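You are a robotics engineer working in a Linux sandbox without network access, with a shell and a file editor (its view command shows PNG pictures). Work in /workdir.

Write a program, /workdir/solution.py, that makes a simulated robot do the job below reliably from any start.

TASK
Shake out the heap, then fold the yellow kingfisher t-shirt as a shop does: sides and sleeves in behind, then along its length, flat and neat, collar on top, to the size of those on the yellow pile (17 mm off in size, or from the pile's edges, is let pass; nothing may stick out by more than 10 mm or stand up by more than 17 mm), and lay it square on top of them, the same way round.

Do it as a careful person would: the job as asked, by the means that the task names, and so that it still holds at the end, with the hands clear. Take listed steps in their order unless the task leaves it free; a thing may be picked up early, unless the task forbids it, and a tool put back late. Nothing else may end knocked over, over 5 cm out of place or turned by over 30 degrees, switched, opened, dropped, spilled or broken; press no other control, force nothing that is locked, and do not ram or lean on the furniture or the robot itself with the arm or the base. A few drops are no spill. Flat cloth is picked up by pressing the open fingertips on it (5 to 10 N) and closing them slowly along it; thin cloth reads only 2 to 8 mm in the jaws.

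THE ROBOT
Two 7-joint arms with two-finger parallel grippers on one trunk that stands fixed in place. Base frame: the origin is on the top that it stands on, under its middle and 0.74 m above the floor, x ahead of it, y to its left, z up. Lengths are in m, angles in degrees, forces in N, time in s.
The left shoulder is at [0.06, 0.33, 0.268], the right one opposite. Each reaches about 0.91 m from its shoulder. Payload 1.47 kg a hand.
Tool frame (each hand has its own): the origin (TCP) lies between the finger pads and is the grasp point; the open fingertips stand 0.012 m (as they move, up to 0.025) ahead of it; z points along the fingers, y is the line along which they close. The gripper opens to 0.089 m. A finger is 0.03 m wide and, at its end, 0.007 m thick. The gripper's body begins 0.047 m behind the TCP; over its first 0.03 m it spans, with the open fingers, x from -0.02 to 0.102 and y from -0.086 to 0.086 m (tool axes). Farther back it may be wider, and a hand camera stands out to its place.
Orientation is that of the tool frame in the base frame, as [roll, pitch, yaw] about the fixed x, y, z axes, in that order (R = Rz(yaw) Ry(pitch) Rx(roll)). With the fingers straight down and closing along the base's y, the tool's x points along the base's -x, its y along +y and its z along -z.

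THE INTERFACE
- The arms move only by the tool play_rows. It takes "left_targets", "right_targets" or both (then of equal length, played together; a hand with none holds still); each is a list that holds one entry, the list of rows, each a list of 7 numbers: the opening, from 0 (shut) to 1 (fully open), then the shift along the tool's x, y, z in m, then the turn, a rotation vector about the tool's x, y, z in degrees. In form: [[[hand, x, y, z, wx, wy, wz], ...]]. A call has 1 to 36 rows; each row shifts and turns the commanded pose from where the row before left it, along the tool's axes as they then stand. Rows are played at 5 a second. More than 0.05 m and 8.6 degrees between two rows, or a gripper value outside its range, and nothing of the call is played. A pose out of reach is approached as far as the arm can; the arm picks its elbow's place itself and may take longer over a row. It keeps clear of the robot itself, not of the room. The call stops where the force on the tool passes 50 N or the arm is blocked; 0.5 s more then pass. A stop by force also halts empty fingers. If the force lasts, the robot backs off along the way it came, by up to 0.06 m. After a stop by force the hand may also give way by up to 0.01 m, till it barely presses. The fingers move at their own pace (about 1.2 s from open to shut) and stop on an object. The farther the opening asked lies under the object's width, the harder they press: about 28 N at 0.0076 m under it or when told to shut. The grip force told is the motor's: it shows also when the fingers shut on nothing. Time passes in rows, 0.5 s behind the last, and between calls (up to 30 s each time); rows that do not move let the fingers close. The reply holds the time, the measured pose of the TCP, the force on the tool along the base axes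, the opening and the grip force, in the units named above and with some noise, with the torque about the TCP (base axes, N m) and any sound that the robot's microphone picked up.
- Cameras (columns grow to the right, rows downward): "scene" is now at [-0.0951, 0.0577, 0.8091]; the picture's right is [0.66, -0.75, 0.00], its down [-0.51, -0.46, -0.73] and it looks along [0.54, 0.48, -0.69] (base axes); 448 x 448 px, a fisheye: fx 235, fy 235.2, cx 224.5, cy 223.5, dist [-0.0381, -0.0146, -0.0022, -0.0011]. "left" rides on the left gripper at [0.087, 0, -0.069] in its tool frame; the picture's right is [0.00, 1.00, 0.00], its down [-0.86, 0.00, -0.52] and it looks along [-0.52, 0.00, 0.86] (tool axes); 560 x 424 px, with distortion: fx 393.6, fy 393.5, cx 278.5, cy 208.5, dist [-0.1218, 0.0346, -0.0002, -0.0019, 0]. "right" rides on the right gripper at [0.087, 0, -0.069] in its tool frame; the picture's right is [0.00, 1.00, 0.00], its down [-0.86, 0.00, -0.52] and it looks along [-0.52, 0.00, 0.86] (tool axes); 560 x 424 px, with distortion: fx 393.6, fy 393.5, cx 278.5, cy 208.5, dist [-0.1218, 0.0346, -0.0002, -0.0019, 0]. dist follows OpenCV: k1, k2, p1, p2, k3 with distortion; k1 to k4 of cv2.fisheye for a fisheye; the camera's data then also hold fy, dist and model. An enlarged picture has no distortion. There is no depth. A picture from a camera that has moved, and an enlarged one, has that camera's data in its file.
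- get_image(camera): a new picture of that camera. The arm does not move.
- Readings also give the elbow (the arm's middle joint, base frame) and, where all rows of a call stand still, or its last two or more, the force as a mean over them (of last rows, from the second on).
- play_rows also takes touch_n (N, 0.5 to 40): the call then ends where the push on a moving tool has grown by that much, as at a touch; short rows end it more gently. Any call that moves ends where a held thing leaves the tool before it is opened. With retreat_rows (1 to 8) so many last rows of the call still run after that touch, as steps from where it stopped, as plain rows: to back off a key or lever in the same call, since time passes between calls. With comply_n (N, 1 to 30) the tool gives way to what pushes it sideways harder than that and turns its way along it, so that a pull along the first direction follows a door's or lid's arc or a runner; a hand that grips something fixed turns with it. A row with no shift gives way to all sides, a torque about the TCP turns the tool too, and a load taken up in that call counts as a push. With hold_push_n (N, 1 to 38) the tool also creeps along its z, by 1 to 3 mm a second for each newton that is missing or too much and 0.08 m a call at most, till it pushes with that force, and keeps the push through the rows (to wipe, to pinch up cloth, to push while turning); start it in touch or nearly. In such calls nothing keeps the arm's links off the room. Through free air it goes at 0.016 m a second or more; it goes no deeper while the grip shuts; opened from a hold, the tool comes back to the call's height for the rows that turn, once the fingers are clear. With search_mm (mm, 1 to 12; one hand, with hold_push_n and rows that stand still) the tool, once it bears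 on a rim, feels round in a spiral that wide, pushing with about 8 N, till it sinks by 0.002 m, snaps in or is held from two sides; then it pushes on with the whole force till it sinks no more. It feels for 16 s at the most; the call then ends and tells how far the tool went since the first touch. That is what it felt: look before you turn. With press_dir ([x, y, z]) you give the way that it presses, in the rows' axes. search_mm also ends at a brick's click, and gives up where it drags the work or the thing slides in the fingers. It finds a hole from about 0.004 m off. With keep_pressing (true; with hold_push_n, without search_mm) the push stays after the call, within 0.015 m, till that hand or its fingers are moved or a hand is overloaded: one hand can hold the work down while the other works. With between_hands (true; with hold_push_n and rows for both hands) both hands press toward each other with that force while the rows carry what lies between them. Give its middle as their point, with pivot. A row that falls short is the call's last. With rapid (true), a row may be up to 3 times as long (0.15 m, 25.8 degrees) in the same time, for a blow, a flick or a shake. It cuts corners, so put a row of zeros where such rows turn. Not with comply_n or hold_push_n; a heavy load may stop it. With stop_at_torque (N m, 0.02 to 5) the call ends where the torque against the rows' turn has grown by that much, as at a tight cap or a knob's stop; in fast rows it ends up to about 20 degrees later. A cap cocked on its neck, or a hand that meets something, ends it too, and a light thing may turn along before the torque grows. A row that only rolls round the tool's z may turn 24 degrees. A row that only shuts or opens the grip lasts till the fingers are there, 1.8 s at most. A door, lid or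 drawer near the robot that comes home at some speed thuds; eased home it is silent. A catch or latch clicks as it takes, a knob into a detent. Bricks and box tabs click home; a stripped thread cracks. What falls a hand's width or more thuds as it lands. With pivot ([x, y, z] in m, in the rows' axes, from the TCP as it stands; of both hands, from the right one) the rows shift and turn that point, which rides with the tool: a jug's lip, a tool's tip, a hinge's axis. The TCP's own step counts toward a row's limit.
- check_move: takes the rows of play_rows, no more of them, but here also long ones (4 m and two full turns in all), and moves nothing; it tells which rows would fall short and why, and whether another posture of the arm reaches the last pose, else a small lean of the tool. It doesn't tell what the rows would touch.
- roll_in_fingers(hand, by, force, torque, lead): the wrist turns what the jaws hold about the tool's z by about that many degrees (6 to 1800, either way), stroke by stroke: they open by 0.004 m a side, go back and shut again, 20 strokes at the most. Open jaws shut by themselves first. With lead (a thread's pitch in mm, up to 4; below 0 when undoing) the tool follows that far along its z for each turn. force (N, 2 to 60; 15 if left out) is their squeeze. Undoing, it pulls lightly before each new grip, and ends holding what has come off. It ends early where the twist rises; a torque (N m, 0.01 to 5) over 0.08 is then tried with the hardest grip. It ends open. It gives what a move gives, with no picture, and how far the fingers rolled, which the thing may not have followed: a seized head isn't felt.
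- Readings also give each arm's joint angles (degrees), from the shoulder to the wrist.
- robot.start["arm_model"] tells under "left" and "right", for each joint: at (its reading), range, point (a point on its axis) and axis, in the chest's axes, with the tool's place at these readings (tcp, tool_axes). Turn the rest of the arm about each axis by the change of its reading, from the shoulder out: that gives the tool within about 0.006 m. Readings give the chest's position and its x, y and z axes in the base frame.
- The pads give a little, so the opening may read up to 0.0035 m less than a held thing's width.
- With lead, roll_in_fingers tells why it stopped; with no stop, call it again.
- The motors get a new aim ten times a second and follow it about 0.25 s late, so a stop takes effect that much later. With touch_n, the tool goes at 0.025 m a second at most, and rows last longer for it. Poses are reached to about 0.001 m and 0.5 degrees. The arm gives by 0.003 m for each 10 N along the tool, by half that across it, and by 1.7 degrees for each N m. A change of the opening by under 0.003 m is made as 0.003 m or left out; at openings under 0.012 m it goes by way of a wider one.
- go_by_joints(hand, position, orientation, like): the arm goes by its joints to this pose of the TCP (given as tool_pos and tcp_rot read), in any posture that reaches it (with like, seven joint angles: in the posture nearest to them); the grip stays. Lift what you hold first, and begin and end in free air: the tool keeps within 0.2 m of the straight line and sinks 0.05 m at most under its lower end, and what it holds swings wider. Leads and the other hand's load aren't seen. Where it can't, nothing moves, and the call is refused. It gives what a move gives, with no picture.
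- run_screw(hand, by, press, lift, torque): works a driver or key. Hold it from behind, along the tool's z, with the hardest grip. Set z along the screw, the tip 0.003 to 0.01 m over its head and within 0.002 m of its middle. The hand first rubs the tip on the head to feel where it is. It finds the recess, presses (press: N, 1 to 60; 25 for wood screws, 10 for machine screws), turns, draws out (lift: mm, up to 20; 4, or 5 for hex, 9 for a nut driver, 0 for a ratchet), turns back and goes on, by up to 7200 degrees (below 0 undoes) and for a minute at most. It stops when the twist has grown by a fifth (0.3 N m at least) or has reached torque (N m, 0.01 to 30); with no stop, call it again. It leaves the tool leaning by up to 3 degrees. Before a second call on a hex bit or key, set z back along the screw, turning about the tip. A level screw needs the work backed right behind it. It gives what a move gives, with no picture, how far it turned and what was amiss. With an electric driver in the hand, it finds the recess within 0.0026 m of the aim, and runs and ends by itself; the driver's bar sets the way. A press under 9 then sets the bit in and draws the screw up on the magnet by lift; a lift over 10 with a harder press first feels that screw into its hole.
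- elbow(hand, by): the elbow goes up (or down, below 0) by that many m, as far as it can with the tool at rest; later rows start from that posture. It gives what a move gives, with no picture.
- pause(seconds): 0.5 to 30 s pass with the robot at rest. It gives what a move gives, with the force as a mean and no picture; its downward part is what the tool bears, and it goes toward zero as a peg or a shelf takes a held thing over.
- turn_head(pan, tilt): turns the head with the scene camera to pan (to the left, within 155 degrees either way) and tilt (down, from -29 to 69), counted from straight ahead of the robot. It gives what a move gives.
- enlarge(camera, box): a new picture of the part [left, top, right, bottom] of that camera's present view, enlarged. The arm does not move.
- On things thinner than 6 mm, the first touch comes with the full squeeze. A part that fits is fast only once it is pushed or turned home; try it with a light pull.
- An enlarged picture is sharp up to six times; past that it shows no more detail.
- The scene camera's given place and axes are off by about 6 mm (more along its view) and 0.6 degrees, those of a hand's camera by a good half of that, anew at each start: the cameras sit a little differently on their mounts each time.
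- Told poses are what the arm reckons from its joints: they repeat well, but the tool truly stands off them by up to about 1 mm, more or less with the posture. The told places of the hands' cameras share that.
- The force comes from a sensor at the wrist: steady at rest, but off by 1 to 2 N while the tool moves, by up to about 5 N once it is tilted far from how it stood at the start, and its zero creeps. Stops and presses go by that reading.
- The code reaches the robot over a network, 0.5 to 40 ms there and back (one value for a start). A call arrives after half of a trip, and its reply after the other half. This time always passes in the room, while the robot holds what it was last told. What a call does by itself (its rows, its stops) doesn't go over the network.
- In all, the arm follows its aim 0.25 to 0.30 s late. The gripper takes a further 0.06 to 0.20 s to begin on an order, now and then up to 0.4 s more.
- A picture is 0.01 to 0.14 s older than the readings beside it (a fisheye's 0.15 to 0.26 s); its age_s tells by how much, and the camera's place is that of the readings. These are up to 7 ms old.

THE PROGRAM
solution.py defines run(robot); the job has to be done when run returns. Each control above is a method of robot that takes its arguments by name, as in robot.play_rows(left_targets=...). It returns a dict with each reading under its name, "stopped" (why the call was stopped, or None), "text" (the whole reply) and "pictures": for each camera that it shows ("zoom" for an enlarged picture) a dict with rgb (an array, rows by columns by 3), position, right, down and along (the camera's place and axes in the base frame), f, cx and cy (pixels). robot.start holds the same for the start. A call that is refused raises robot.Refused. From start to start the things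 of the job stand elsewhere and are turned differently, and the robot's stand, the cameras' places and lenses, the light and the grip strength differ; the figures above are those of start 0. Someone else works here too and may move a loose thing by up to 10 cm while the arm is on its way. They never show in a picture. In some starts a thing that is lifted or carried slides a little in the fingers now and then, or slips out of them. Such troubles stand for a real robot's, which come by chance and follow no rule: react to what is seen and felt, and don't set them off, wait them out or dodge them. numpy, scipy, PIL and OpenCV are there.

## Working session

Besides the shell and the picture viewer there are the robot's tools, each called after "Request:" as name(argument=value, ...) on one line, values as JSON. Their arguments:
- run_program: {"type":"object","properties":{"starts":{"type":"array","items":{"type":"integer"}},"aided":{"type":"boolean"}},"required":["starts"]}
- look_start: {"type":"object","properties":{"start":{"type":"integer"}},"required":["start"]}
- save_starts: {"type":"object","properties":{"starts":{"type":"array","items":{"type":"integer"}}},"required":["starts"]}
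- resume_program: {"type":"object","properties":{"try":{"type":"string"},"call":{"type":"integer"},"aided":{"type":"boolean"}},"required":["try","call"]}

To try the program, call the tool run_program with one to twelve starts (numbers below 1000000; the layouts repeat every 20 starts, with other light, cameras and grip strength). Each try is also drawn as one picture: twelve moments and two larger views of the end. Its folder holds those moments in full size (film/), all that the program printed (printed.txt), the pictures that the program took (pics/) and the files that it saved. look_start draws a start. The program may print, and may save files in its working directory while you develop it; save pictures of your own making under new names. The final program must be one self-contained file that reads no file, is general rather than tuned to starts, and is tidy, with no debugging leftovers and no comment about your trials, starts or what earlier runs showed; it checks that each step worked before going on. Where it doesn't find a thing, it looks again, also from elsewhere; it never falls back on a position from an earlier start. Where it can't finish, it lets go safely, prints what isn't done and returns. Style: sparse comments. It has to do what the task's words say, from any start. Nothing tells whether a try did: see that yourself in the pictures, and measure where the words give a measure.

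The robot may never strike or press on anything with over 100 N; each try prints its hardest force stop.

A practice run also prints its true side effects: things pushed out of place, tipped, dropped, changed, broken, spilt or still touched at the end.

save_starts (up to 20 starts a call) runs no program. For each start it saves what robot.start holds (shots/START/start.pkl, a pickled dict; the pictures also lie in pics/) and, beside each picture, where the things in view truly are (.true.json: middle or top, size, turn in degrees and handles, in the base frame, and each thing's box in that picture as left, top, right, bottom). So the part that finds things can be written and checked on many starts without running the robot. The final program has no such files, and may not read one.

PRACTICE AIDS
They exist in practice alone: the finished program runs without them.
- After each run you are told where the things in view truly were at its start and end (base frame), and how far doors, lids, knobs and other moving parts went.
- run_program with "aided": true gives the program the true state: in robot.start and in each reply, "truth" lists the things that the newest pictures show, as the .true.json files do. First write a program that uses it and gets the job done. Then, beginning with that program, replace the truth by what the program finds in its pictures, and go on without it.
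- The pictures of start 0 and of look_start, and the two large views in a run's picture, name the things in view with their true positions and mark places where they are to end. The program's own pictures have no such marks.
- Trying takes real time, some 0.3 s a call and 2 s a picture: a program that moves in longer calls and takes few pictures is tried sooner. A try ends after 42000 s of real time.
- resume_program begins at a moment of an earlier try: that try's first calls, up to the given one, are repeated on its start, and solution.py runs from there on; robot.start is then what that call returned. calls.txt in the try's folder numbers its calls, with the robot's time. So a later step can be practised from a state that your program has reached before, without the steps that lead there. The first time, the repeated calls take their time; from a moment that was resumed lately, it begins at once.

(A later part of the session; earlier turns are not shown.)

```bash
cd /workdir && cat dev/base.py dev/arm.py dev/stage.py dev/dbg.py dev/main.py dev/go.sh
```

```text
import collections
import copy
import itertools
import math
import numpy as np
import cv2
from scipy import ndimage
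from scipy.optimize import least_squares
from scipy.spatial.transform import Rotation as Rot

HANDS = ("left", "right")
SIDE = {"left": 1, "right": -1}
SHOULDER = {"left": np.array([0.06, 0.33]), "right": np.array([0.06, -0.33])}
WALL_X = -0.12
TIP = 0.025
FULL = 0.0887
EYE = np.array([0.087, 0, -0.069])
EYE_AXES = np.array([[0, 1, 0], [-0.856, 0, -0.517], [-0.517, 0, 0.856]])
DOWN = np.diag([-1.0, 1.0, -1.0])
HEM_HALF = 0.158
OTHER = {"left": "right", "right": "left"}
JAW = 0.03
MIDDLE_Y = -0.012
CUFF_SLACK, HEM_SLACK = 0.008, -0.002
SHOULDER_SLOPE = 27
LOOKOUTS = [(0.35, 0.41), (0.35, 0.65), (0.38, -0.2), (0.36, 0.1)]
ASIDE = [(0.48, -0.15, 0.42, 60, 25), (0.4, -0.09, 0.24, 20, 20), (0.37, 0.02, 0.12, 0, 10), (0.37, 0.12, 0.03, 0, 0)]
UP, YAW, GRIP = np.eye(7)[[2, 3, 6]]


class Upset(Exception):
    """A step did not go as it should have."""


class Moved(Upset):
    """The shirt no longer lies where it was seen."""


def rz(deg):
    return Rot.from_euler("z", deg, degrees=True).as_matrix()


def about(axis, deg):
    axis = np.asarray(axis, float)
    return Rot.from_rotvec(axis / np.linalg.norm(axis) * math.radians(deg)).as_matrix()


def frame(yaw, lean_x=0.0, lean_y=0.0):
    """Tool axes: fingers down and turned by yaw, then swung toward +x and +y by the leans."""
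    return Rot.from_rotvec([lean_y, -lean_x, 0], degrees=True).as_matrix() @ rz(yaw) @ DOWN


def unit(deg):
    return np.array([math.cos(math.radians(deg)), math.sin(math.radians(deg))])


def heading(v):
    return math.degrees(math.atan2(v[1], v[0]))


def lean_of(r):
    z = r[:, 2]
    return z[:2] / max(np.hypot(z[0], z[1]), 1e-9) * math.degrees(math.acos(np.clip(-z[2], -1, 1)))


def yaw_of(r, lean):
    return heading(-((frame(0, *lean) @ DOWN).T @ r[:, 0]))


def nearest(angle, to, period=360.0):
    return angle + period * round((to - angle) / period)


class Cam:
    def __init__(self, pic, name, opening=0.0):
        self.name = name
        self.rgb = np.asarray(pic["rgb"])
        self.pos = np.array(pic["position"], float)
        u, _, vt = np.linalg.svd(np.array([pic["right"], pic["down"], pic["along"]], float))
        self.R = u @ vt
        self.f = np.array([pic["f"], pic.get("fy", pic["f"])], float)
        self.c = np.array([pic["cx"], pic["cy"]], float)
        self.model = pic.get("model")
        self.dist = np.array(pic.get("dist", [0] * 5), float)
        self.clear = np.ones(self.rgb.shape[:2], np.uint8)
        if name != "scene":
            self.hide_fingers(opening)

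    def hide_fingers(self, opening):
        tip = TIP - 0.013 * (opening / FULL) ** 3 + 0.003
        for s in (1, -1):
            box = [[x, s * (opening / 2 + y), z] for x in (-0.03, 0.017)
                   for y, z in ((-0.003, tip), (0.011, tip), (-0.003, -0.035), (0.035, -0.02), (0.045, -0.035))]
            px = self.project(self.pos + (np.array(box) - EYE) @ EYE_AXES.T @ self.R)
            cv2.fillConvexPoly(self.clear, cv2.convexHull(px.round().astype(np.int32)), 0)

    def corrected(self, fix):
        """fix: shift (m) and turn (rad) of the mount, in camera axes for a hand and base axes for the head."""
        axes = np.eye(3) if self.name == "scene" else self.R.T
        cam = copy.copy(self)
        cam.pos = self.pos + axes @ fix[:3]
        cam.R = self.R @ Rot.from_rotvec(axes @ fix[3:]).as_matrix().T
        return cam

    def project(self, pts):
        q = (np.asarray(pts, float) - self.pos) @ self.R.T
        k = self.dist
        z = np.maximum(q[..., 2], 1e-6)
        x, y = q[..., 0] / z, q[..., 1] / z
        r2 = x * x + y * y
        if self.model == "fisheye":
            r = np.sqrt(r2) + 1e-12
            t = np.arctan(r)
            s = t * (1 + k[0] * t**2 + k[1] * t**4 + k[2] * t**6 + k[3] * t**8) / r
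            u, v = x * s, y * s
        else:
            r2 = np.minimum(r2, 2.0)
            s = 1 + k[0] * r2 + k[1] * r2**2 + k[4] * r2**3
            u = x * s + 2 * k[2] * x * y + k[3] * (r2 + 2 * x * x)
            v = y * s + k[2] * (r2 + 2 * y * y) + 2 * k[3] * x * y
        return np.stack([u, v], -1) * self.f + self.c

    def rays(self, px):
        px = np.asarray(px, float).reshape(-1, 1, 2)
        K = np.array([[self.f[0], 0, self.c[0]], [0, self.f[1], self.c[1]], [0, 0, 1]])
        if self.model == "fisheye":
            n = cv2.fisheye.undistortPoints(px, K, self.dist[:4])
        else:
            n = cv2.undistortPointsIter(px, K, self.dist, None, None, (3, 20, 1e-9))
        d = np.c_[n.reshape(-1, 2), np.ones(len(px))] @ self.R
        return d / np.linalg.norm(d, axis=1, keepdims=True)

    def on_plane(self, px, z=0.0):
        d = self.rays(px)
        return self.pos + d * ((z - self.pos[2]) / d[:, 2])[:, None]


class Bot:
    """A hand's pose is [x, y, z, yaw, lean_x, lean_y, grip]; its yaw runs on without wrapping."""

    def __init__(self, robot):
        self.robot = robot
        self.last = dict(robot.start)
        chest = np.array(self.last["chest position"], float)
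        self.arms = {h: Arm(h, self.last.get("arm_model", MODEL)[h], chest) for h in HANDS}
        self.grip, self.aim, self.head = {}, {}, None
        self.fix = {name: np.zeros(6) for name in ("scene", *HANDS)}
        for h in HANDS:
            g = self.opening(h) / FULL
            self.grip[h] = min(g, 1.0) if g > 0.2 else 0.0

    def pos(self, h):
        return np.array(self.last[h + "_tool_pos"], float)

    def rot(self, h):
        return Rot.from_euler("xyz", self.last[h + "_tcp_rot"], degrees=True).as_matrix()

    def force(self, h):
        return np.array(self.last[h + "_ft_force"], float)

    def opening(self, h):
        return float(self.last[h + "_opening"])

    def pose(self, h):
        """Where the hand is; while it is pushed off its aim, that aim."""
        aim = self.aim.get(h)
        if aim is not None and np.linalg.norm(self.force(h)) > 2 and np.linalg.norm(aim[:3] - self.pos(h)) < 0.01:
            return aim.copy()
        p, r = self.pos(h), self.rot(h)
        lean = lean_of(r)
        mid = heading(p[:2] - SHOULDER[h]) + 180 + SIDE[h] * self.last[h + "_joint angles"][6]
        return np.array([*p, nearest(yaw_of(r, lean), mid), *lean, self.grip[h]])

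    def take(self, reply):
        self.last.update(reply)
        return reply

    def play(self, paths, **opts):
        """paths: hand -> poses, one a row."""
        n = max(map(len, paths.values()))
        paths = {h: [self.pose(h), *p] + [p[-1]] * (n - len(p)) for h, p in paths.items()}
        for i in range(0, n, 36):
            args = {}
            for h, path in paths.items():
                rows = []
                for a, b in zip(path[i:i + 36], path[i + 1:i + 37]):
                    r = frame(*a[3:6])
                    turn = Rot.from_matrix(r.T @ frame(*b[3:6])).as_rotvec(degrees=True)
                    rows.append([float(v) for v in (np.clip(b[6], 0, 1), *r.T @ (b[:3] - a[:3]), *turn)])
                args[h + "_targets"] = [rows]
                self.grip[h], self.aim[h] = rows[-1][0], np.array(b)
            reply = self.take(self.robot.play_rows(**args, **opts))
            if reply["stopped"]:
                self.aim = {}
                log("STOPPED", reply["text"])
                raise Upset(f"a move was stopped ({reply['stopped']})")

    def route(self, goals, step=0.048, turn=8.2, start=None):
        """Rows through the goals (hand -> pose or list of poses; nan keeps a value), the hands in step."""
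        goals = {h: np.atleast_2d(np.array(g, float)) for h, g in goals.items()}
        now = start or {h: self.pose(h) for h in goals}
        paths = {h: [] for h in goals}
        for k in range(max(map(len, goals.values()))):
            nxt, n = {}, 1
            for h, g in goals.items():
                g = g[min(k, len(g) - 1)]
                nxt[h] = np.where(np.isnan(g), now[h], g)
                d = nxt[h] - now[h]
                swing = math.hypot(abs(d[3]) + 0.3 * np.hypot(d[4], d[5]) * (abs(d[3]) > 5), np.hypot(d[4], d[5]))
                n = max(n, math.ceil(np.linalg.norm(d[:3]) / step), math.ceil(swing / turn))
            for h in goals:
                paths[h] += [now[h] + (nxt[h] - now[h]) * t / n for t in range(1, n + 1)]
            now = nxt
        return paths

    def go(self, goals, step=0.048, turn=8.2, wait=0, **opts):
        paths = self.route(goals, step, turn)
        self.play({h: p + [p[-1]] * wait for h, p in paths.items()}, **opts)

    def jump(self, h, pose, q):
        angles = Rot.from_matrix(frame(*pose[3:6])).as_euler("xyz", degrees=True)
        return self.take(self.robot.go_by_joints(hand=h, position=pose[:3].tolist(), orientation=angles.tolist(),
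                                                 like=np.asarray(q, float).tolist()))

    def plan(self, goals, flips=(0, 180)):
        goals = {h: np.array(g, float) for h, g in goals.items()}
        rows = self.route(goals, 0.04, 10, start={h: g[0] for h, g in goals.items()})
        rows = {h: [goals[h][0]] + r for h, r in rows.items()}
        return choose_postures(self.arms, rows, flips)

    def jumps(self, places):
        """places: hand -> pose and posture. Each arm goes by its joints as soon as the other is out of its way."""
        todo = list(places) * 2
        while todo:
            h = todo.pop(0)
            try:
                self.jump(h, *places[h])
                todo = [k for k in todo if k != h]
            except self.robot.Refused as why:
                log("REFUSED", h, why)
                if h not in todo:
                    self.go({h: places[h][0]})

    def stage(self, goals, flips=(0, 180)):
        """Goes to the first of the goals in postures that suit them all; gives the turn to add to their yaws."""
        choice, room = self.plan(goals, flips)
        log("stage room %.3f" % room, {h: (q.round().tolist(), t) for h, (q, t) in choice.items()})
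        self.jumps({h: (goals[h][0] + YAW * turn, q) for h, (q, turn) in choice.items()})
        return {h: 180 * round((self.pose(h)[3] - goals[h][0][3]) / 180) for h in goals}

    def park(self, hands=HANDS):
        rest = {h: P([0.40, 0.47 * SIDE[h]], 0.3, 180, (0, 0)) for h in hands}
        away = [h for h in hands if np.linalg.norm(self.pos(h) - rest[h][:3]) > 0.02]
        away.sort(key=lambda h: -SIDE[h] * self.pos(h)[1])
        self.jumps({h: (rest[h], [-22, -20, 0, 125, 0, 75, -22]) for h in away})

    def look(self, name):
        pic = self.robot.get_image(camera=name)["pictures"][name]
        return Cam(pic, name, self.opening(name) if name in HANDS else 0).corrected(self.fix[name])

    def zoom(self, points):
        """The head camera's enlarged picture of these places."""
        px = self.head.corrected(self.fix["scene"]).project(points)
        full = min(self.head.rgb.shape[:2])
        size = np.clip(np.ptp(px, axis=0).max() + 16, full / 5, full)
        corner = np.clip((px.min(0) + px.max(0) - size) / 2, 0, full - size)
        box = [int(c) for c in (*corner, *corner + size)]
        return Cam(self.robot.enlarge(camera="scene", box=box)["pictures"]["zoom"], "scene").corrected(self.fix["scene"])


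def P(xy=(np.nan, np.nan), z=np.nan, yaw=np.nan, lean=(np.nan, np.nan), grip=np.nan):
    return np.array([xy[0], xy[1], z, yaw, lean[0], lean[1], grip], float)


class Arm:
    """Kinematics of one arm, for many postures at once."""

    RADII = np.array([.07, .07, .06, .06, .06, .055, .05, .05, .05, .05, .05, .05, .05, .045, .03, .025])

    def __init__(self, hand, model, chest):
        self.hand = hand
        self.at = np.array(model["at"], float)
        self.range = np.array(model["range"], float)
        self.point = np.array(model["point"], float) + chest
        self.axis = np.array(model["axis"], float)
        self.axis /= np.linalg.norm(self.axis, axis=1, keepdims=True)
        self.tcp = np.array(model["tcp"], float) + chest
        self.tool = np.array(model["tool_axes"], float).T

    def forward(self, q):
        n = len(q)
        turns = Rot.from_rotvec((np.radians(q - self.at)[..., None] * self.axis).reshape(-1, 3))
        turns = turns.as_matrix().reshape(n, 7, 3, 3)
        r, t = np.tile(np.eye(3), (n, 1, 1)), np.zeros((n, 3))
        points, axes = [], []
        for i in range(7):
            points.append(r @ self.point[i] + t)
            axes.append(r @ self.axis[i])
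            r = r @ turns[:, i]
            t = points[-1] - r @ self.point[i]
        return r @ self.tcp + t, r @ self.tool, np.stack(points, 1), np.stack(axes, 1)

    def toward(self, q, pos, rot, steps, free=1.0):
        for _ in range(steps):
            p, r, points, axes = self.forward(q)
            err = np.c_[pos - p, Rot.from_matrix(rot @ r.transpose(0, 2, 1)).as_rotvec()]
            jt = np.concatenate([np.cross(axes, p[:, None] - points), axes], 2) * np.reshape(free, (-1, 1))
            dq = (jt @ np.linalg.solve(jt.transpose(0, 2, 1) @ jt + 1e-5 * np.eye(6), err[..., None]))[..., 0]
            q = q + np.degrees(dq / np.maximum(1, np.abs(dq).max(1, keepdims=True) / 0.3))
        return q, np.linalg.norm(err[:, :3], axis=1) + 0.2 * np.linalg.norm(err[:, 3:], axis=1)

    def postures(self, pose, yaws, twists):
        s, az = SIDE[self.hand], heading(pose[:2] - SHOULDER[self.hand])
        q = np.array([[-s * az - t, -10, t, 125, 0, 60, s * (y - az - 180)] for y, t in zip(yaws, twists)])
        rot = np.array([frame(y, *pose[4:6]) for y in yaws])
        return self.toward(q, pose[:3], rot, 25, [1, 1, 0, 1, 1, 1, 1])[0]

    def balls(self, q):
        p, r, j, _ = self.forward(q)
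        z = r[:, :, 2]
        upper = [j[:, 1] + t * (j[:, 3] - j[:, 1]) for t in (0, .33, .66, 1)]
        fore = [j[:, 3] + t * (j[:, 5] - j[:, 3]) for t in (.25, .5, .75, 1)]
        hand = [p - d * z for d in (.27, .23, .19, .15, .11, .07, .02)]
        return np.stack(upper + fore + hand + [p + r @ [.087, 0, -.069]], 1)

    def follow(self, q, rows, flips):
        """Least room (m) that each posture has left along the rows, and where its links pass."""
        room, track = np.full(len(q), 1.0), []
        spin = np.array([rz(-f) for f in flips])
        for row in rows:
            q, miss = self.toward(q, row[:3], frame(*row[3:6]) @ spin, 3)
            c = self.balls(q)
            joints = np.minimum(q - self.range[:, 0], self.range[:, 1] - q).min(1)
            base = np.linalg.norm(c[:, 8:, :2] - SHOULDER[self.hand], axis=2) - self.RADII[8:] - 0.07
            room = np.min([
                room, 0.1 - 10 * miss, 0.002 * (joints - 4), 0.003 * (q[:, 3] - 22), 0.003 * (np.abs(q[:, 5]) - 6),
                c[:, 3, 0] - WALL_X, c[:, 3, 2] - 0.3, c[:, -1, 2] - 0.02, base.min(1),
                (np.linalg.norm(c[:, 2:, :2], axis=2) - self.RADII[2:]).min(1) - 0.04], 0)
            track.append(c)
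        return room, np.stack(track, 1)


def choose_postures(arms, rows, flips):
    """Start posture and half turn of the wrist for each hand that leave most room along the rows."""
    options = {}
    for h, path in rows.items():
        mid = heading(path[0][:2] - SHOULDER[h]) + 180
        turns = sorted({nearest(path[0][3] + f, mid) - path[0][3] for f in flips})
        turn, twist = np.array([(f, t) for f in turns for t in (-50, -25, 0, 25, 50, 75)], float).T
        q = arms[h].postures(path[0], path[0][3] + turn, twist)
        room, track = arms[h].follow(q, path, turn)
        options[h] = (q, turn, room, track, 1e-4 * np.abs(twist - 10) + 3e-5 * np.abs(q[:, 6]))
    if len(rows) == 1:
        (h, (q, turn, room, _, cost)), = options.items()
        i = int(np.argmax(np.minimum(room, 0.04) - cost))
        return {h: (q[i], turn[i])}, room[i]
    a, b = options["left"], options["right"]
    room = np.minimum(a[2][:, None], b[2][None])
    for i in range(len(a[0])):
        gap = np.linalg.norm(a[3][i][None, :, :, None] - b[3][:, :, None], axis=-1) - Arm.RADII[:, None] - Arm.RADII
        room[i] = np.minimum(room[i], gap.min((1, 2, 3)))
    each = np.minimum(a[2], 0.04)[:, None] + np.minimum(b[2], 0.04)[None]
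    i, j = np.unravel_index(np.argmax(np.minimum(room, 0.03) + 0.5 * each - a[4][:, None] - b[4][None]), room.shape)
    return {"left": (a[0][i], a[1][i]), "right": (b[0][j], b[1][j])}, room[i, j]

import time as _time, pickle as _pickle
_T0 = _time.time()
_STARTS = {0: [0.5007, -0.003, 0.3144], 1: [0.4618, -0.0264, 0.3261], 2: [0.4627, 0.0064, 0.3609], 3: [0.3878, -0.0519, 0.3375], 4: [0.4627, -0.0102, 0.3358], 5: [0.3859, -0.066, 0.3247], 6: [0.4627, -0.0012, 0.3509], 7: [0.3903, -0.0321, 0.3118], 8: [0.3898, -0.0339, 0.3165], 9: [0.3858, -0.0645, 0.2943], 10: [0.384, -0.0782, 0.3371], 11: [0.4601, -0.046, 0.3534], 12: [0.3847, -0.0723, 0.3281], 13: [0.4584, -0.0595, 0.2746], 14: [0.4626, -0.0163, 0.364], 15: [0.5016, -0.0277, 0.2801], 16: [0.4628, -0.008, 0.2821], 17: [0.4625, -0.0178, 0.3654], 18: [0.389, -0.0469, 0.2867], 19: [0.3897, -0.0384, 0.3253]}
_print = print
def log(*a):
    a = [str(x).replace('np.float64', '') for x in a]
    with open("log.txt", "a") as f:
        _print(*a, file=f)
def which(robot):
    p = np.array(robot.start["right_tool_pos"])
    return min(_STARTS, key=lambda i: np.linalg.norm(p - _STARTS[i]))
def truth(b):
    for t in (b.last.get("truth") or []):
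        if "kingfisher" in t.get("name", ""):
            return t
def show(b, tag="", q=False):
    r = b.last
    log("##", tag, "t=%.1f real=%d" % (r["clock"], _time.time() - _T0), "stop=%s" % r.get("stopped") if r.get("stopped") else "")
    for h in HANDS:
        p = b.pose(h)
        log("   ", h[0], r[h + "_tool_pos"], p[3:6].round().tolist(), "F", r[h + "_ft_force"], "op", r[h + "_opening"], r[h+"_grasp_force"], "elb", r[h+"_elbow"][0], r[h + "_joint angles"] if q else "")
    t = truth(b)
    if t: log("    T", t.get("own_corners"), "neck", t.get("neck"), "open", t.get("lies_open"), "top", t.get("top_z"))
MODEL = {'left': {'at': [48.9, -33.88, -26.42, 123.46, -14.38, 87.72, -152.88], 'range': [[-175.0, 175.0], [-116.0, 118.0], [-175.0, 175.0], [-3.0, 181.0], [-175.0, 175.0], [-95.0, 178.0], [-175.0, 175.0]], 'point': [[0.06, 0.33, 0.0], [0.06, 0.33, 0.0], [-0.0474, 0.4531, 0.2433], [-0.0041, 0.439, 0.2695], [0.3121, 0.2989, 0.3303], [0.3121, 0.2989, 0.3303], [0.3796, 0.2643, 0.2332]], 'axis': [[0.0, 0.0, -1.0], [0.7536, 0.6574, 0.0], [0.3664, -0.42, -0.8303], [0.4321, 0.8671, -0.248], [-0.8895, 0.4551, 0.0414], [0.4555, 0.8903, 0.0002], [0.0014, -0.0009, 1.0]], 'slides': [False, False, False, False, False, False, False], 'tcp': [0.3794, 0.2645, 0.0834], 'tool_axes': [[-1.0, -0.0005, 0.0014], [-0.0005, 1.0, 0.0009], [-0.0014, 0.0009, -1.0]]}, 'right': {'at': [25.79, 4.89, 11.9, 95.12, -0.98, 80.08, -142.15], 'range': [[-175.0, 175.0], [-116.0, 118.0], [-175.0, 175.0], [-3.0, 181.0], [-175.0, 175.0], [-95.0, 178.0], [-175.0, 175.0]], 'point': [[0.06, -0.33, 0.0], [0.06, -0.33, 0.0], [0.0825, -0.3191, 0.292], [0.1239, -0.2871, 0.2876], [0.4018, -0.0731, 0.305], [0.4018, -0.0731, 0.305], [0.4618, -0.0265, 0.208]], 'axis': [[0.0, 0.0, 1.0], [-0.4351, 0.9004, 0.0], [0.0768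, 0.0371, 0.9964], [-0.6107, 0.7917, 0.0176], [0.7781, 0.6041, -0.1721], [-0.6131, 0.79, 0.0008], [-0.0004, 0.0007, -1.0]], 'slides': [False, False, False, False, False, False, False], 'tcp': [0.4617, -0.0264, 0.0582], 'tool_axes': [[-1.0, 0.0006, 0.0004], [0.0006, 1.0, 0.0007], [-0.0004, 0.0007, -1.0]]}}
def dbg_look(b, h):
    b.look(h)

def dump(job, tag):
    p = job.pile
    log("STATE", tag, repr(dict(fix={k: v.round(6).tolist() for k, v in job.fix.items()},
        pile=[p.frame.origin.round(5).tolist(), round(float(p.frame.angle), 3), *map(float, p[1:])],
        shoulders=job.shoulders and {h: v.tolist() for h, v in job.shoulders.items()})))

def report(job):
    ts = job.last.get("truth") or []
    t = truth(job); p = [x for x in ts if x["name"].startswith("folded")]
    if t and p:
        p = max(p, key=lambda x: x["centre"][2]); f = Frame(p["centre"][:2], p["yaw"] - 90)
        log("REPORT pile", p["centre"], p["yaw"], "corners", (f.of(np.array(t["corners"])[:, :2]) * 1000).round().tolist(),
            "neck", (f.of(t["neck"][:2]) * 1000).round(), "own", (f.of(np.array(t["own_corners"])[:, :2]) * 1000).round().tolist(), "top", t["top_z"], "centre", (f.of(t["centre"][:2]) * 1000).round(), t["centre"][2])

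def end_views(job):
    C = job.pile.frame.origin
    job.look_down(C, [90])
    job.stage({"left": [P(C + [0, -0.25], 0.11, 270, (0, 85), 0.34)] * 2}, (0,)); job.look("left")
    show(job, "end"); report(job)
    job.park()

def run(robot):
    job = Folder(robot)
    steps = [("spread", job.spread), ("sleeves", job.sleeves_out), ("right", lambda: job.fold_side(-1)), ("left", lambda: job.fold_side(1)),
             ("up", job.fold_up), ("stack", job.stack), ("smooth", job.smooth), ("views", lambda: end_views(job))]
    names = [n for n, _ in steps]
    if STATE:
        job.head = job.look("scene"); job.shaken = True
        job.fix = {k: np.array(v) for k, v in STATE["fix"].items()}
        o, a, *rest = STATE["pile"]; job.pile = Pile(Frame(o, a), *rest)
        job.shoulders = STATE["shoulders"] and {h: np.array(v) for h, v in STATE["shoulders"].items()}
        if FROM == "sleeves": job.survey()
    else:
        job.tune_cameras(); job.find_pile(); log([t for t in job.last.get("truth") or [] if t["name"].startswith("folded")][-1:])
    for name, step in steps[names.index(FROM):names.index(TO) + 1]:
        dump(job, "before %s clock %.1f" % (name, job.last["clock"]))
        try:
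            step()
        except Upset as why:
            log("UPSET in", name, why); show(job, "upset", True)
            job.look("scene")
            return
    dump(job, "end clock %.1f" % job.last["clock"])
    job.survey() if TO != "views" else None
#!/bin/sh
# usage: go.sh FROM TO [rundir]   (state taken from the rundir's log, line 'before FROM')
cd /workdir
st=None
[ -n "$3" ] && st=$(grep -E "^STATE (before $1|end)" $3/log.txt | head -1 | sed 's/^[^{]*//')
printf '\nFROM, TO = "%s", "%s"\nSTATE = %s\n' "$1" "$2" "$st" > tmp/args.py
dev/mk.sh dev/main.py tmp/args.py
```

```bash
cd /workdir && cat dev/see.py dev/fake.py dev/mock.py tmp/t14.py tmp/t15.py dev/edit.py dev/mont.py dev/tools.py
```

```text
CELL = 0.001
CORNER = np.array([0.0, -0.5])
CELLS = (700, 1200)
GRID = np.stack(np.indices(CELLS), -1) * CELL + CORNER


def plan_view(cam, image, z=0.0):
    """The image as it would look from straight above if all lay at height z, and where it is known."""
    coarse = np.stack(np.indices((CELLS[0] // 10 + 1, CELLS[1] // 10 + 1)), -1) * 10 * CELL + CORNER
    uv = cam.project(np.dstack([coarse, np.full(coarse.shape[:2], z)])).astype(np.float32)
    at = (np.indices(CELLS) / 10).astype(np.float32)
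    uv = np.dstack([ndimage.map_coordinates(uv[..., k], at, order=1) for k in (0, 1)])
    flat, known = (cv2.remap(a.astype(np.float32), uv, None, cv2.INTER_LINEAR) for a in (image, cam.clear))
    return flat, known > 0.99


def table_texture(cam):
    rgb, known = plan_view(cam, cam.rgb)
    soft = cv2.GaussianBlur(rgb, (0, 0), 2) + 4
    tint = soft / soft.sum(2, keepdims=True)
    near = known & (GRID[..., 0] < 0.5)
    yellow = yellowness(soft)
    plain = near & (yellow < np.median(yellow[near]))
    bare = known & (np.linalg.norm(tint - np.median(tint[plain], 0), axis=2) < 0.06)
    grey = np.log(rgb.mean(2) + 8)
    detail = cv2.GaussianBlur(grey, (0, 0), 1.5) - cv2.GaussianBlur(grey, (0, 0), 7)
    return detail * bare, ndimage.minimum_filter(bare, 65)


def matches(a, b, half=24, reach=24):
    """Places where two cameras show the same patch of the table."""
    (da, good_a), (db, good_b) = a, b
    out = []
    for i in range(60, 540, 25):
        for j in range(60, CELLS[1] - 60, 25):
            if not (good_a[i, j] and good_b[i, j]):
                continue
            wide = half + reach
            score = cv2.matchTemplate(db[i - wide:i + wide + 1, j - wide:j + wide + 1],
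                                      da[i - half:i + half + 1, j - half:j + half + 1], cv2.TM_CCOEFF_NORMED)
            k, m = np.unravel_index(np.argmax(score), score.shape)
            if score[k, m] < 0.6 or not (0 < k < 2 * reach and 0 < m < 2 * reach):
                continue
            fine = [0.5 * (s[0] - s[2]) / (s[0] - 2 * s[1] + s[2] - 1e-9) for s in (score[k - 1:k + 2, m], score[k, m - 1:m + 2])]
            out.append([GRID[i, j], GRID[i, j] + (np.array([k, m]) - reach + fine) * CELL])
    return np.array(out).reshape(-1, 2, 2)


def calibrate(cams):
    """Corrections of the camera mounts that make all views of the table agree."""
    names = ("scene", *HANDS)
    textures = [table_texture(c) for c in cams]
    pairs = []
    for i, j in zip(*np.triu_indices(len(cams), 1)):
        found = matches(textures[i], textures[j]) if cams[j].name != "scene" else []
        if len(found):
            pairs.append([(cams[k], np.c_[found[:, n], np.zeros(len(found))] - cams[k].pos) for n, k in enumerate((i, j))])
    spread = np.outer([1, 0.6, 0.6], [0.006] * 3 + [0.01] * 3)

    def landing(cam, rays, fixes):
        true = cam.corrected(fixes[names.index(cam.name)])
        d = rays @ cam.R.T @ true.R
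        return true.pos[:2] - d[:, :2] * (true.pos[2] / d[:, 2:])

    def misfit(x):
        fixes = x.reshape(3, 6) * spread
        return np.concatenate([x] + [(landing(*a, fixes) - landing(*b, fixes)).ravel() / 0.001 for a, b in pairs])

    x = least_squares(misfit, np.zeros(18), loss="soft_l1").x
    fit = least_squares(misfit, x, loss="cauchy")
    log("calibration", len(fit.fun) // 2, "median mm", np.median(np.abs(fit.fun[18:])).round(2), fit.x.round(1))
    return dict(zip(names, fit.x.reshape(3, 6) * spread))


def yellowness(rgb):
    r, g, b = np.moveaxis(np.asarray(rgb, np.float32), -1, 0)
    return (np.minimum(r, g) - b) / (np.maximum(r, g) + 6)


def yellow(cam):
    """Above 0 where the picture shows the shirts' colour, in light or in shade."""
    r, g, b = np.moveaxis(cv2.GaussianBlur(cam.rgb.astype(np.float32), (0, 0), 0.6), -1, 0)
    depth = g - b - 0.6 * np.abs(r - g)
    purity = depth / (g + 6)
    sure = (purity > 0.42) & (depth > 35)
    depth /= np.percentile(depth[sure], 70) if sure.sum() > 200 else 150
    return np.maximum(depth - 0.5, np.minimum(purity - 0.36, depth - 0.35))


def print_share(cam, outline3):
    """How much of what lies within these points shows the bird's blue."""
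    inside = np.zeros(cam.rgb.shape[:2], np.uint8)
    cv2.fillConvexPoly(inside, cv2.convexHull(cam.project(outline3).round().astype(np.int32)), 1)
    r, g, b = cv2.GaussianBlur(cam.rgb.astype(np.float32), (0, 0), 1)[inside > 0].T
    return np.mean((b > 1.3 * r) & (b > g) & (b > 60))


def blobs(mask, least=0.004):
    """Outlines of the mask's parts in m, the largest first."""
    mask = cv2.morphologyEx(mask.astype(np.uint8), cv2.MORPH_OPEN, np.ones((3, 3), np.uint8))
    found = cv2.findContours(mask, cv2.RETR_EXTERNAL, cv2.CHAIN_APPROX_NONE)[0]
    found = sorted((c for c in found if cv2.contourArea(c) * CELL**2 > least), key=cv2.contourArea, reverse=True)
    return [c[:, 0, ::-1] * CELL + CORNER for c in found]


def filled(outline, grow=0.0):
    mask = np.zeros(CELLS, np.uint8)
    pts = np.round((outline - CORNER) / CELL).astype(np.int32)[:, ::-1].copy()
    cv2.fillPoly(mask, [pts], 1)
    if grow:
        cv2.polylines(mask, [pts], True, int(grow > 0), int(2 * abs(grow) / CELL))
    return mask > 0


def hull(points):
    corners = cv2.convexHull(points.astype(np.float32))[:, 0]
    return np.vstack([np.linspace(a, b, int(np.linalg.norm(b - a) / CELL) + 1, endpoint=False)
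                      for a, b in zip(corners, np.roll(corners, -1, 0))])


def raised(points, z):
    return np.c_[points, np.full(len(points), z)]


def cloth_mask(cam, z):
    score, known = plan_view(cam, yellow(cam), z)
    return (score > 0) & known


def on_board(cam, outline, z):
    rgb, known = plan_view(cam, cam.rgb, z)
    ring = rgb[filled(outline, 0.015) & ~filled(outline, 0.005) & known]
    return len(ring) > 0 and np.mean(ring[:, 0] > 1.05 * ring[:, 1]) > 0.4


def height_of(top, other, outline, z):
    """Height at which two cameras agree best on what the first shows inside the outline."""
    px = top.project(raised(GRID[filled(outline, -0.015)][::7], z))
    tints = [cv2.GaussianBlur(yellowness(c.rgb), (0, 0), 1) for c in (top, other)]

    def sample(k, at):
        return ndimage.map_coordinates(tints[k], at.T[::-1], order=1, mode="nearest")

    heights = np.arange(0.0, 0.15, 0.001)
    fits = [np.corrcoef(sample(0, px), sample(1, other.project(top.on_plane(px, h))))[0, 1] for h in heights]
    log("height", heights[np.argmax(fits)], max(fits))
    return heights[np.argmax(fits)]


class Frame:
    """Axes on the table: u along the angle, v to its left."""

    def __init__(self, origin, angle):
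        self.origin, self.angle = np.array(origin, float), angle
        self.U, self.V = unit(angle), unit(angle + 90)

    def at(self, u, v):
        return self.origin + u * self.U + v * self.V

    def of(self, xy):
        return (np.asarray(xy) - self.origin) @ np.array([self.U, self.V]).T


def edge_line(uv, side, low, high):
    """Slope and offset of the outline's left (1) or right (-1) edge between two values of u."""
    stations = np.arange(low, high, 0.004)
    rim = [(u, side * (side * uv[np.abs(uv[:, 0] - u) < 0.002, 1]).max(initial=-1)) for u in stations]
    u, v = np.array(rim).T
    keep = np.abs(v) < 1
    if keep.sum() < 4:
        raise Upset("the shirt does not have the expected outline")
    for _ in range(3):
        line = np.polyfit(u[keep], v[keep], 1)
        off = np.abs(np.polyval(line, u) - v)
        keep = off <= max(0.0015, np.percentile(off, 70))
    return line


def folded_shirt(outline):
    """Middle and axis (from the collar to the fold), length and width of a folded shirt seen from above."""
    middle, (a, b), angle = cv2.minAreaRect(outline.astype(np.float32))
    f = Frame(middle, angle + 90 * (b > a))
    u = f.of(GRID[filled(outline)])[:, 0]
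    f = Frame(middle, f.angle + 180 * ((u < u.min() + 0.02).sum() > (u > u.max() - 0.02).sum()))
    left, right = (edge_line(f.of(outline), s, -0.075, 0.085) for s in (1, -1))
    f = Frame(f.at(0, (left[1] + right[1]) / 2), nearest(f.angle + math.degrees(left[0] + right[0]) / 2, 0))
    uv = f.of(outline)
    fold, tips = edge_line(uv[:, ::-1], 1, -0.07, 0.07)[1], uv[:, 0].min()
    return Frame(f.at((fold + tips) / 2, 0), f.angle), fold - tips, left[1] - right[1]


def edge_at(uv, side, u, reach=0.01):
    return np.polyval(edge_line(uv, side, u - reach, u + reach + 1e-6), u)


def corners_of(outline, reach=25, widest=128):
    """Indices of the outline's outward corners."""
    back, ahead = (np.roll(outline, k, 0) - outline for k in (reach, -reach))
    turn = back[:, 0] * ahead[:, 1] - back[:, 1] * ahead[:, 0]
    angle = np.degrees(np.arctan2(np.abs(turn), (back * ahead).sum(1)))
    between = np.round((outline + (back + ahead) / 3 - CORNER) / CELL).astype(int)
    angle[~filled(outline)[tuple(between.T)]] = 180
    angle += 1e-6 * np.arange(len(angle))
    return np.flatnonzero((angle < widest) & (angle == ndimage.minimum_filter1d(angle, 2 * reach, mode="wrap")))


def find_hem(outline):
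    """Frame at the middle of a straight edge as long as the hem, with u into the cloth, and half its length."""
    inside = GRID[filled(outline)][::5]
    best, found = 0.3, None
    for a, b in itertools.permutations(outline[corners_of(outline)], 2):
        half = np.linalg.norm(a - b) / 2
        if not 0.85 < half / HEM_HALF < 1.08:
            continue
        f = Frame((a + b) / 2, heading(a - b) - 90)
        u, v = f.of(inside).T
        band = (u > 0) & (u < 0.07) & (np.abs(v) < half)
        stray = (u < 0.07) & (np.abs(v) < half + 0.08) & ~band
        misfit = abs(1 - (band.sum() - stray.sum()) * 5 * CELL**2 / (0.14 * half)) + abs(1 - half / HEM_HALF)
        if misfit < best:
            best, found = misfit, (f, half)
    log("hem misfit", round(best, 2))
    return found


def body_of(outline, upto):
    """Frame at the middle of the near edge, along the sides as far as u = upto; the width and the length."""
    f = Frame((outline[:, 0].min(), outline[:, 1].mean()), 0)
    for _ in range(3):
        left, right = (edge_line(f.of(outline), s, 0.025, upto) for s in (1, -1))
        f = Frame(f.at(0, (left[1] + right[1]) / 2), f.angle + math.degrees(math.atan((left[0] + right[0]) / 2)))
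        width = np.polyval(left - right, upto / 2)
        f = Frame(f.at(edge_at(f.of(outline)[:, ::-1], -1, 0, 0.4 * width), 0), f.angle)
    return f, width, f.of(outline)[:, 0].max()


def far_ends(outline):
    """The two places farthest apart, each with the heading into the cloth."""
    points = outline[::3]
    apart = np.linalg.norm(points[:, None] - points, axis=2)
    inside = GRID[filled(outline)]
    ends = points[list(np.unravel_index(np.argmax(apart), apart.shape))]
    return [(p, heading(inside[np.linalg.norm(inside - p, axis=1) < 0.035].mean(0) - p)) for p in ends]
import pickle, importlib.util, sys
def sol():
    sp=importlib.util.spec_from_file_location('sol','/workdir/solution.py'); m=importlib.util.module_from_spec(sp); sp.loader.exec_module(m); m.log=print; return m
class R:
    start=pickle.load(open('/workdir/shots/1/start.pkl','rb'))

import numpy as np
def diag(m, b, h, goals, twist=0, flip=0, every=2):
    A=b.arms[h]; g=np.array(goals,float)
    rows=[g[0]]+b.route({h:g},0.04,10,start={h:g[0]})[h]
    q=A.postures(g[0],[g[0][3]+flip],[twist])
    for i,row in enumerate(rows):
        q,miss=A.toward(q,row[:3],(m.frame(*row[3:6])@m.rz(-flip))[None],3)
        c=A.balls(q)
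        if i%every==0:
            print(i,row[:6].round(2),q[0].round(),'miss %.3f elb %.2f,%.2f base %.3f pole %.3f cam %.3f'%(miss[0],c[0,3,0],c[0,3,2],(np.linalg.norm(c[0,8:,:2]-m.SHOULDER[h],axis=1)-A.RADII[8:]-0.07).min(),(np.linalg.norm(c[0,2:,:2],axis=1)-A.RADII[2:]).min()-0.04,c[0,-1,2]))

import json, cv2, glob
def load(m, path, fix=None, op=0.0887):
    path=path[:-4]; d=json.load(open(path+'.json')); d['rgb']=cv2.imread(path+'.png')[:,:,::-1].copy(); n=path.split('_')[-1]; n={'zoom':'scene'}.get(n,n)
    c=m.Cam(d,n,op)
    return c.corrected(fix[n]) if fix else c
def top(a):
    a=np.asarray(a)
    return np.ascontiguousarray(a[::-1,::-1])
import sys,glob,json,pickle,cv2,numpy as np; sys.path.insert(0,'/workdir/dev')
import fake
from scipy.spatial.transform import Rotation as Rot
def pic(path):
    d=json.load(open(path[:-4]+'.json')); d['rgb']=cv2.imread(path)[:,:,::-1].copy(); return d
class Mock:
    class Refused(Exception): pass
    def __init__(s):
        s.start=pickle.load(open('/workdir/shots/0/start.pkl','rb')); s.r={k:v for k,v in s.start.items() if k!='pictures'}; s.scene=None; s.hand=None; s.rows=0; s.t=0
    def reply(s): return dict(s.r,stopped=None,text='',pictures={},clock=s.t)
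    def turn_head(s,**k): return s.reply()
    def go_by_joints(s,hand,position,orientation,like):
        s.r[hand+'_tool_pos']=list(position); s.r[hand+'_tcp_rot']=list(orientation); s.r[hand+'_joint angles']=list(like); return s.reply()
    def play_rows(s,rapid=False,**k):
        ns=set()
        for h in ('left','right'):
            if h+'_targets' not in k: continue
            rows=k[h+'_targets'][0]; assert 1<=len(rows)<=36; ns.add(len(rows))
            p=np.array(s.r[h+'_tool_pos'],float); R=Rot.from_euler('xyz',s.r[h+'_tcp_rot'],degrees=True)
            for r in rows:
                assert np.linalg.norm(r[1:4])<=0.05*(3 if rapid else 1) and np.linalg.norm(r[4:])<=8.6*(3 if rapid else 1) and 0<=r[0]<=1,r
                p=p+R.apply(r[1:4]); R=R*Rot.from_rotvec(r[4:],degrees=True); assert p[2]>0.012,p
            s.r[h+'_tool_pos']=p.tolist(); s.r[h+'_tcp_rot']=R.as_euler('xyz',degrees=True).tolist(); s.r[h+'_opening']=max(0.003,r[0]*0.0887)
        assert len(ns)==1; s.t+=0.2*ns.pop()+0.5
        return s.reply()
    def get_image(s,camera):
        return dict(s.reply(),pictures={camera:pic(s.scene if camera=='scene' else s.hand.pop(0) if len(s.hand)>1 else s.hand[0])})
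    def enlarge(s,camera,box): return dict(s.reply(),pictures={'zoom':pic(s.scene)})
import sys; sys.path.insert(0,'/workdir/dev')
from mock import *
m=fake.sol(); m.show=lambda b,t='',q=0: print('##',t,round(b.last['clock'],1),[b.pose(h).round(3).tolist() for h in m.HANDS]); m.dbg_look=lambda b,h:0; m.end_views=lambda j:0
r=Mock(); j=m.Folder(r); j.fix={k:np.array(v) for k,v in m.STATE['fix'].items()}
P='runs/024_start3/pics/'
r.scene=P+'149_scene.png'; j.head=j.look('scene'); r.hand=[P+'166_left.png']
o,a,*rest=m.STATE['pile']; j.pile=m.Pile(m.Frame(o,a),*rest); j.find_pile=lambda:0; j.has_moved=lambda:0
r.scene=P+'150_zoom.png'; j.fold_up()
j.hem=m.Frame((0.23,-0.01),-2); j.look_down=lambda *a:0
m.folded_shirt=lambda o:(m.Frame((0.323,-0.013),-2),0.229,0.195)
for o,a in (((0.34,0.417),14),((0.334,0.39),-9),((0.365,0.43),-9),((0.365,0.43),12)):
    j.pile=j.pile._replace(frame=m.Frame(o,a)); j.stack(); j.smooth()
exec(open('tmp/t14.py').read().split("for o,a in")[0])
m.show=lambda *a,**k:0
G=[]
orig=j.stage
def st(goals,*a):
    G.append(goals); return orig(goals,*a)
j.stage=st; j.stack()
g=G[0]
for h in m.HANDS: print(h, j.plan({h:g[h]})[1])
for n in (2,3,5,8,10,12,15): print(n, j.plan({h:g[h][:n] for h in m.HANDS})[1],[round(j.plan({h:g[h][:n]})[1],3) for h in m.HANDS])
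class Ed:
    def __init__(s,p): s.p='/workdir/dev/'+p; s.s=open(s.p).read()
    def rep(s,a,b):
        assert s.s.count(a)==1,(a,s.s.count(a)); s.s=s.s.replace(a,b); return s
    def all(s,a,b):
        assert a in s.s,a; s.s=s.s.replace(a,b); return s
    def cut(s,a,b,new):
        i=s.s.index(a); j=s.s.index(b,i) if b else len(s.s); s.s=s.s[:i]+new+s.s[j:]; return s
    def __enter__(s): return s
    def __exit__(s,t,*a):
        if t is None: open(s.p,'w').write(s.s)
import sys, cv2, numpy as np, glob, os
def mont(files, out, cols=3, w=560, h=424):
    ims=[]
    for f in files:
        im=cv2.imread(f) if isinstance(f,str) else f
        s=min(w/im.shape[1],h/im.shape[0]); im=cv2.resize(im,None,fx=s,fy=s,interpolation=cv2.INTER_AREA if s<1 else cv2.INTER_CUBIC)
        c=np.zeros((h,w,3),np.uint8); c[:im.shape[0],:im.shape[1]]=im[:h,:w]
        if isinstance(f,str):
            p=f.split('/'); lab=(p[-3][-11:]+' ' if len(p)>2 and p[-2] in('pics','film') else (p[-2][-11:]+' ' if len(p)>1 else ''))+p[-1][:-4]
            cv2.putText(c,lab,(3,13),0,0.42,(0,0,0),3); cv2.putText(c,lab,(3,13),0,0.42,(255,255,255),1)
        ims.append(c)
    while len(ims)%cols: ims.append(np.zeros((h,w,3),np.uint8))
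    cv2.imwrite(out,np.vstack([np.hstack(ims[i:i+cols]) for i in range(0,len(ims),cols)]),[cv2.IMWRITE_JPEG_QUALITY,90])
if __name__=="__main__":
    cols,w,h=map(int,sys.argv[1:4]); mont(sys.argv[4:],'/workdir/tmp/m.jpg',cols,w,h)
import sys, json, glob, os, pickle
sys.path.insert(0,'/workdir/dev')
from base import *
from mont import mont
def load(path):
    path=path[:-4] if path.endswith('.png') else path
    d=json.load(open(path+'.json')); d['rgb']=cv2.imread(path+'.png')[:,:,::-1].copy(); return Cam(d, {'zoom':'scene'}.get(path.split('_')[-1],path.split('_')[-1]))
def ortho(cam,z=0.0,x=(0.0,0.6),y=(-0.45,0.6),res=0.001,grid=True):
    xs=np.arange(x[1],x[0],-res); ys=np.arange(y[1],y[0],-res)
    X,Y=np.meshgrid(xs,ys,indexing='ij'); uv=cam.project(np.stack([X,Y,np.full_like(X,z)],-1)).astype(np.float32)
    im=cv2.remap(cam.rgb[:,:,::-1].copy(),uv[...,0],uv[...,1],cv2.INTER_CUBIC)
    if grid:
        ov=im.copy()
        for gx in np.arange(np.ceil(x[0]*20)/20,x[1],0.05):
            r=int(round((x[1]-gx)/res)); cv2.line(ov,(0,r),(im.shape[1],r),(255,255,255),1); cv2.putText(im,'%.2f'%gx,(0,r-2),0,0.35,(255,255,255),1); cv2.putText(ov,'%.2f'%gx,(0,r-2),0,0.35,(255,255,255),1)
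        for gy in np.arange(np.ceil(y[0]*20)/20,y[1],0.05):
            c=int(round((y[1]-gy)/res)); cv2.line(ov,(c,0),(c,im.shape[0]),(255,255,255),1); cv2.putText(im,'%.2f'%gy,(c+1,im.shape[0]-3),0,0.35,(255,255,255),1); cv2.putText(ov,'%.2f'%gy,(c+1,im.shape[0]-3),0,0.35,(255,255,255),1)
        im=cv2.addWeighted(im,0.8,ov,0.2,0)
    return im
def dot(im,p,x=(0.0,0.6),y=(-0.45,0.6),res=0.001,col=(0,0,255),txt=None):
    c=(int(round((y[1]-p[1])/res)),int(round((x[1]-p[0])/res))); cv2.circle(im,c,3,col,-1)
    if txt: cv2.putText(im,txt,(c[0]+4,c[1]-4),0,0.45,col,1)
```

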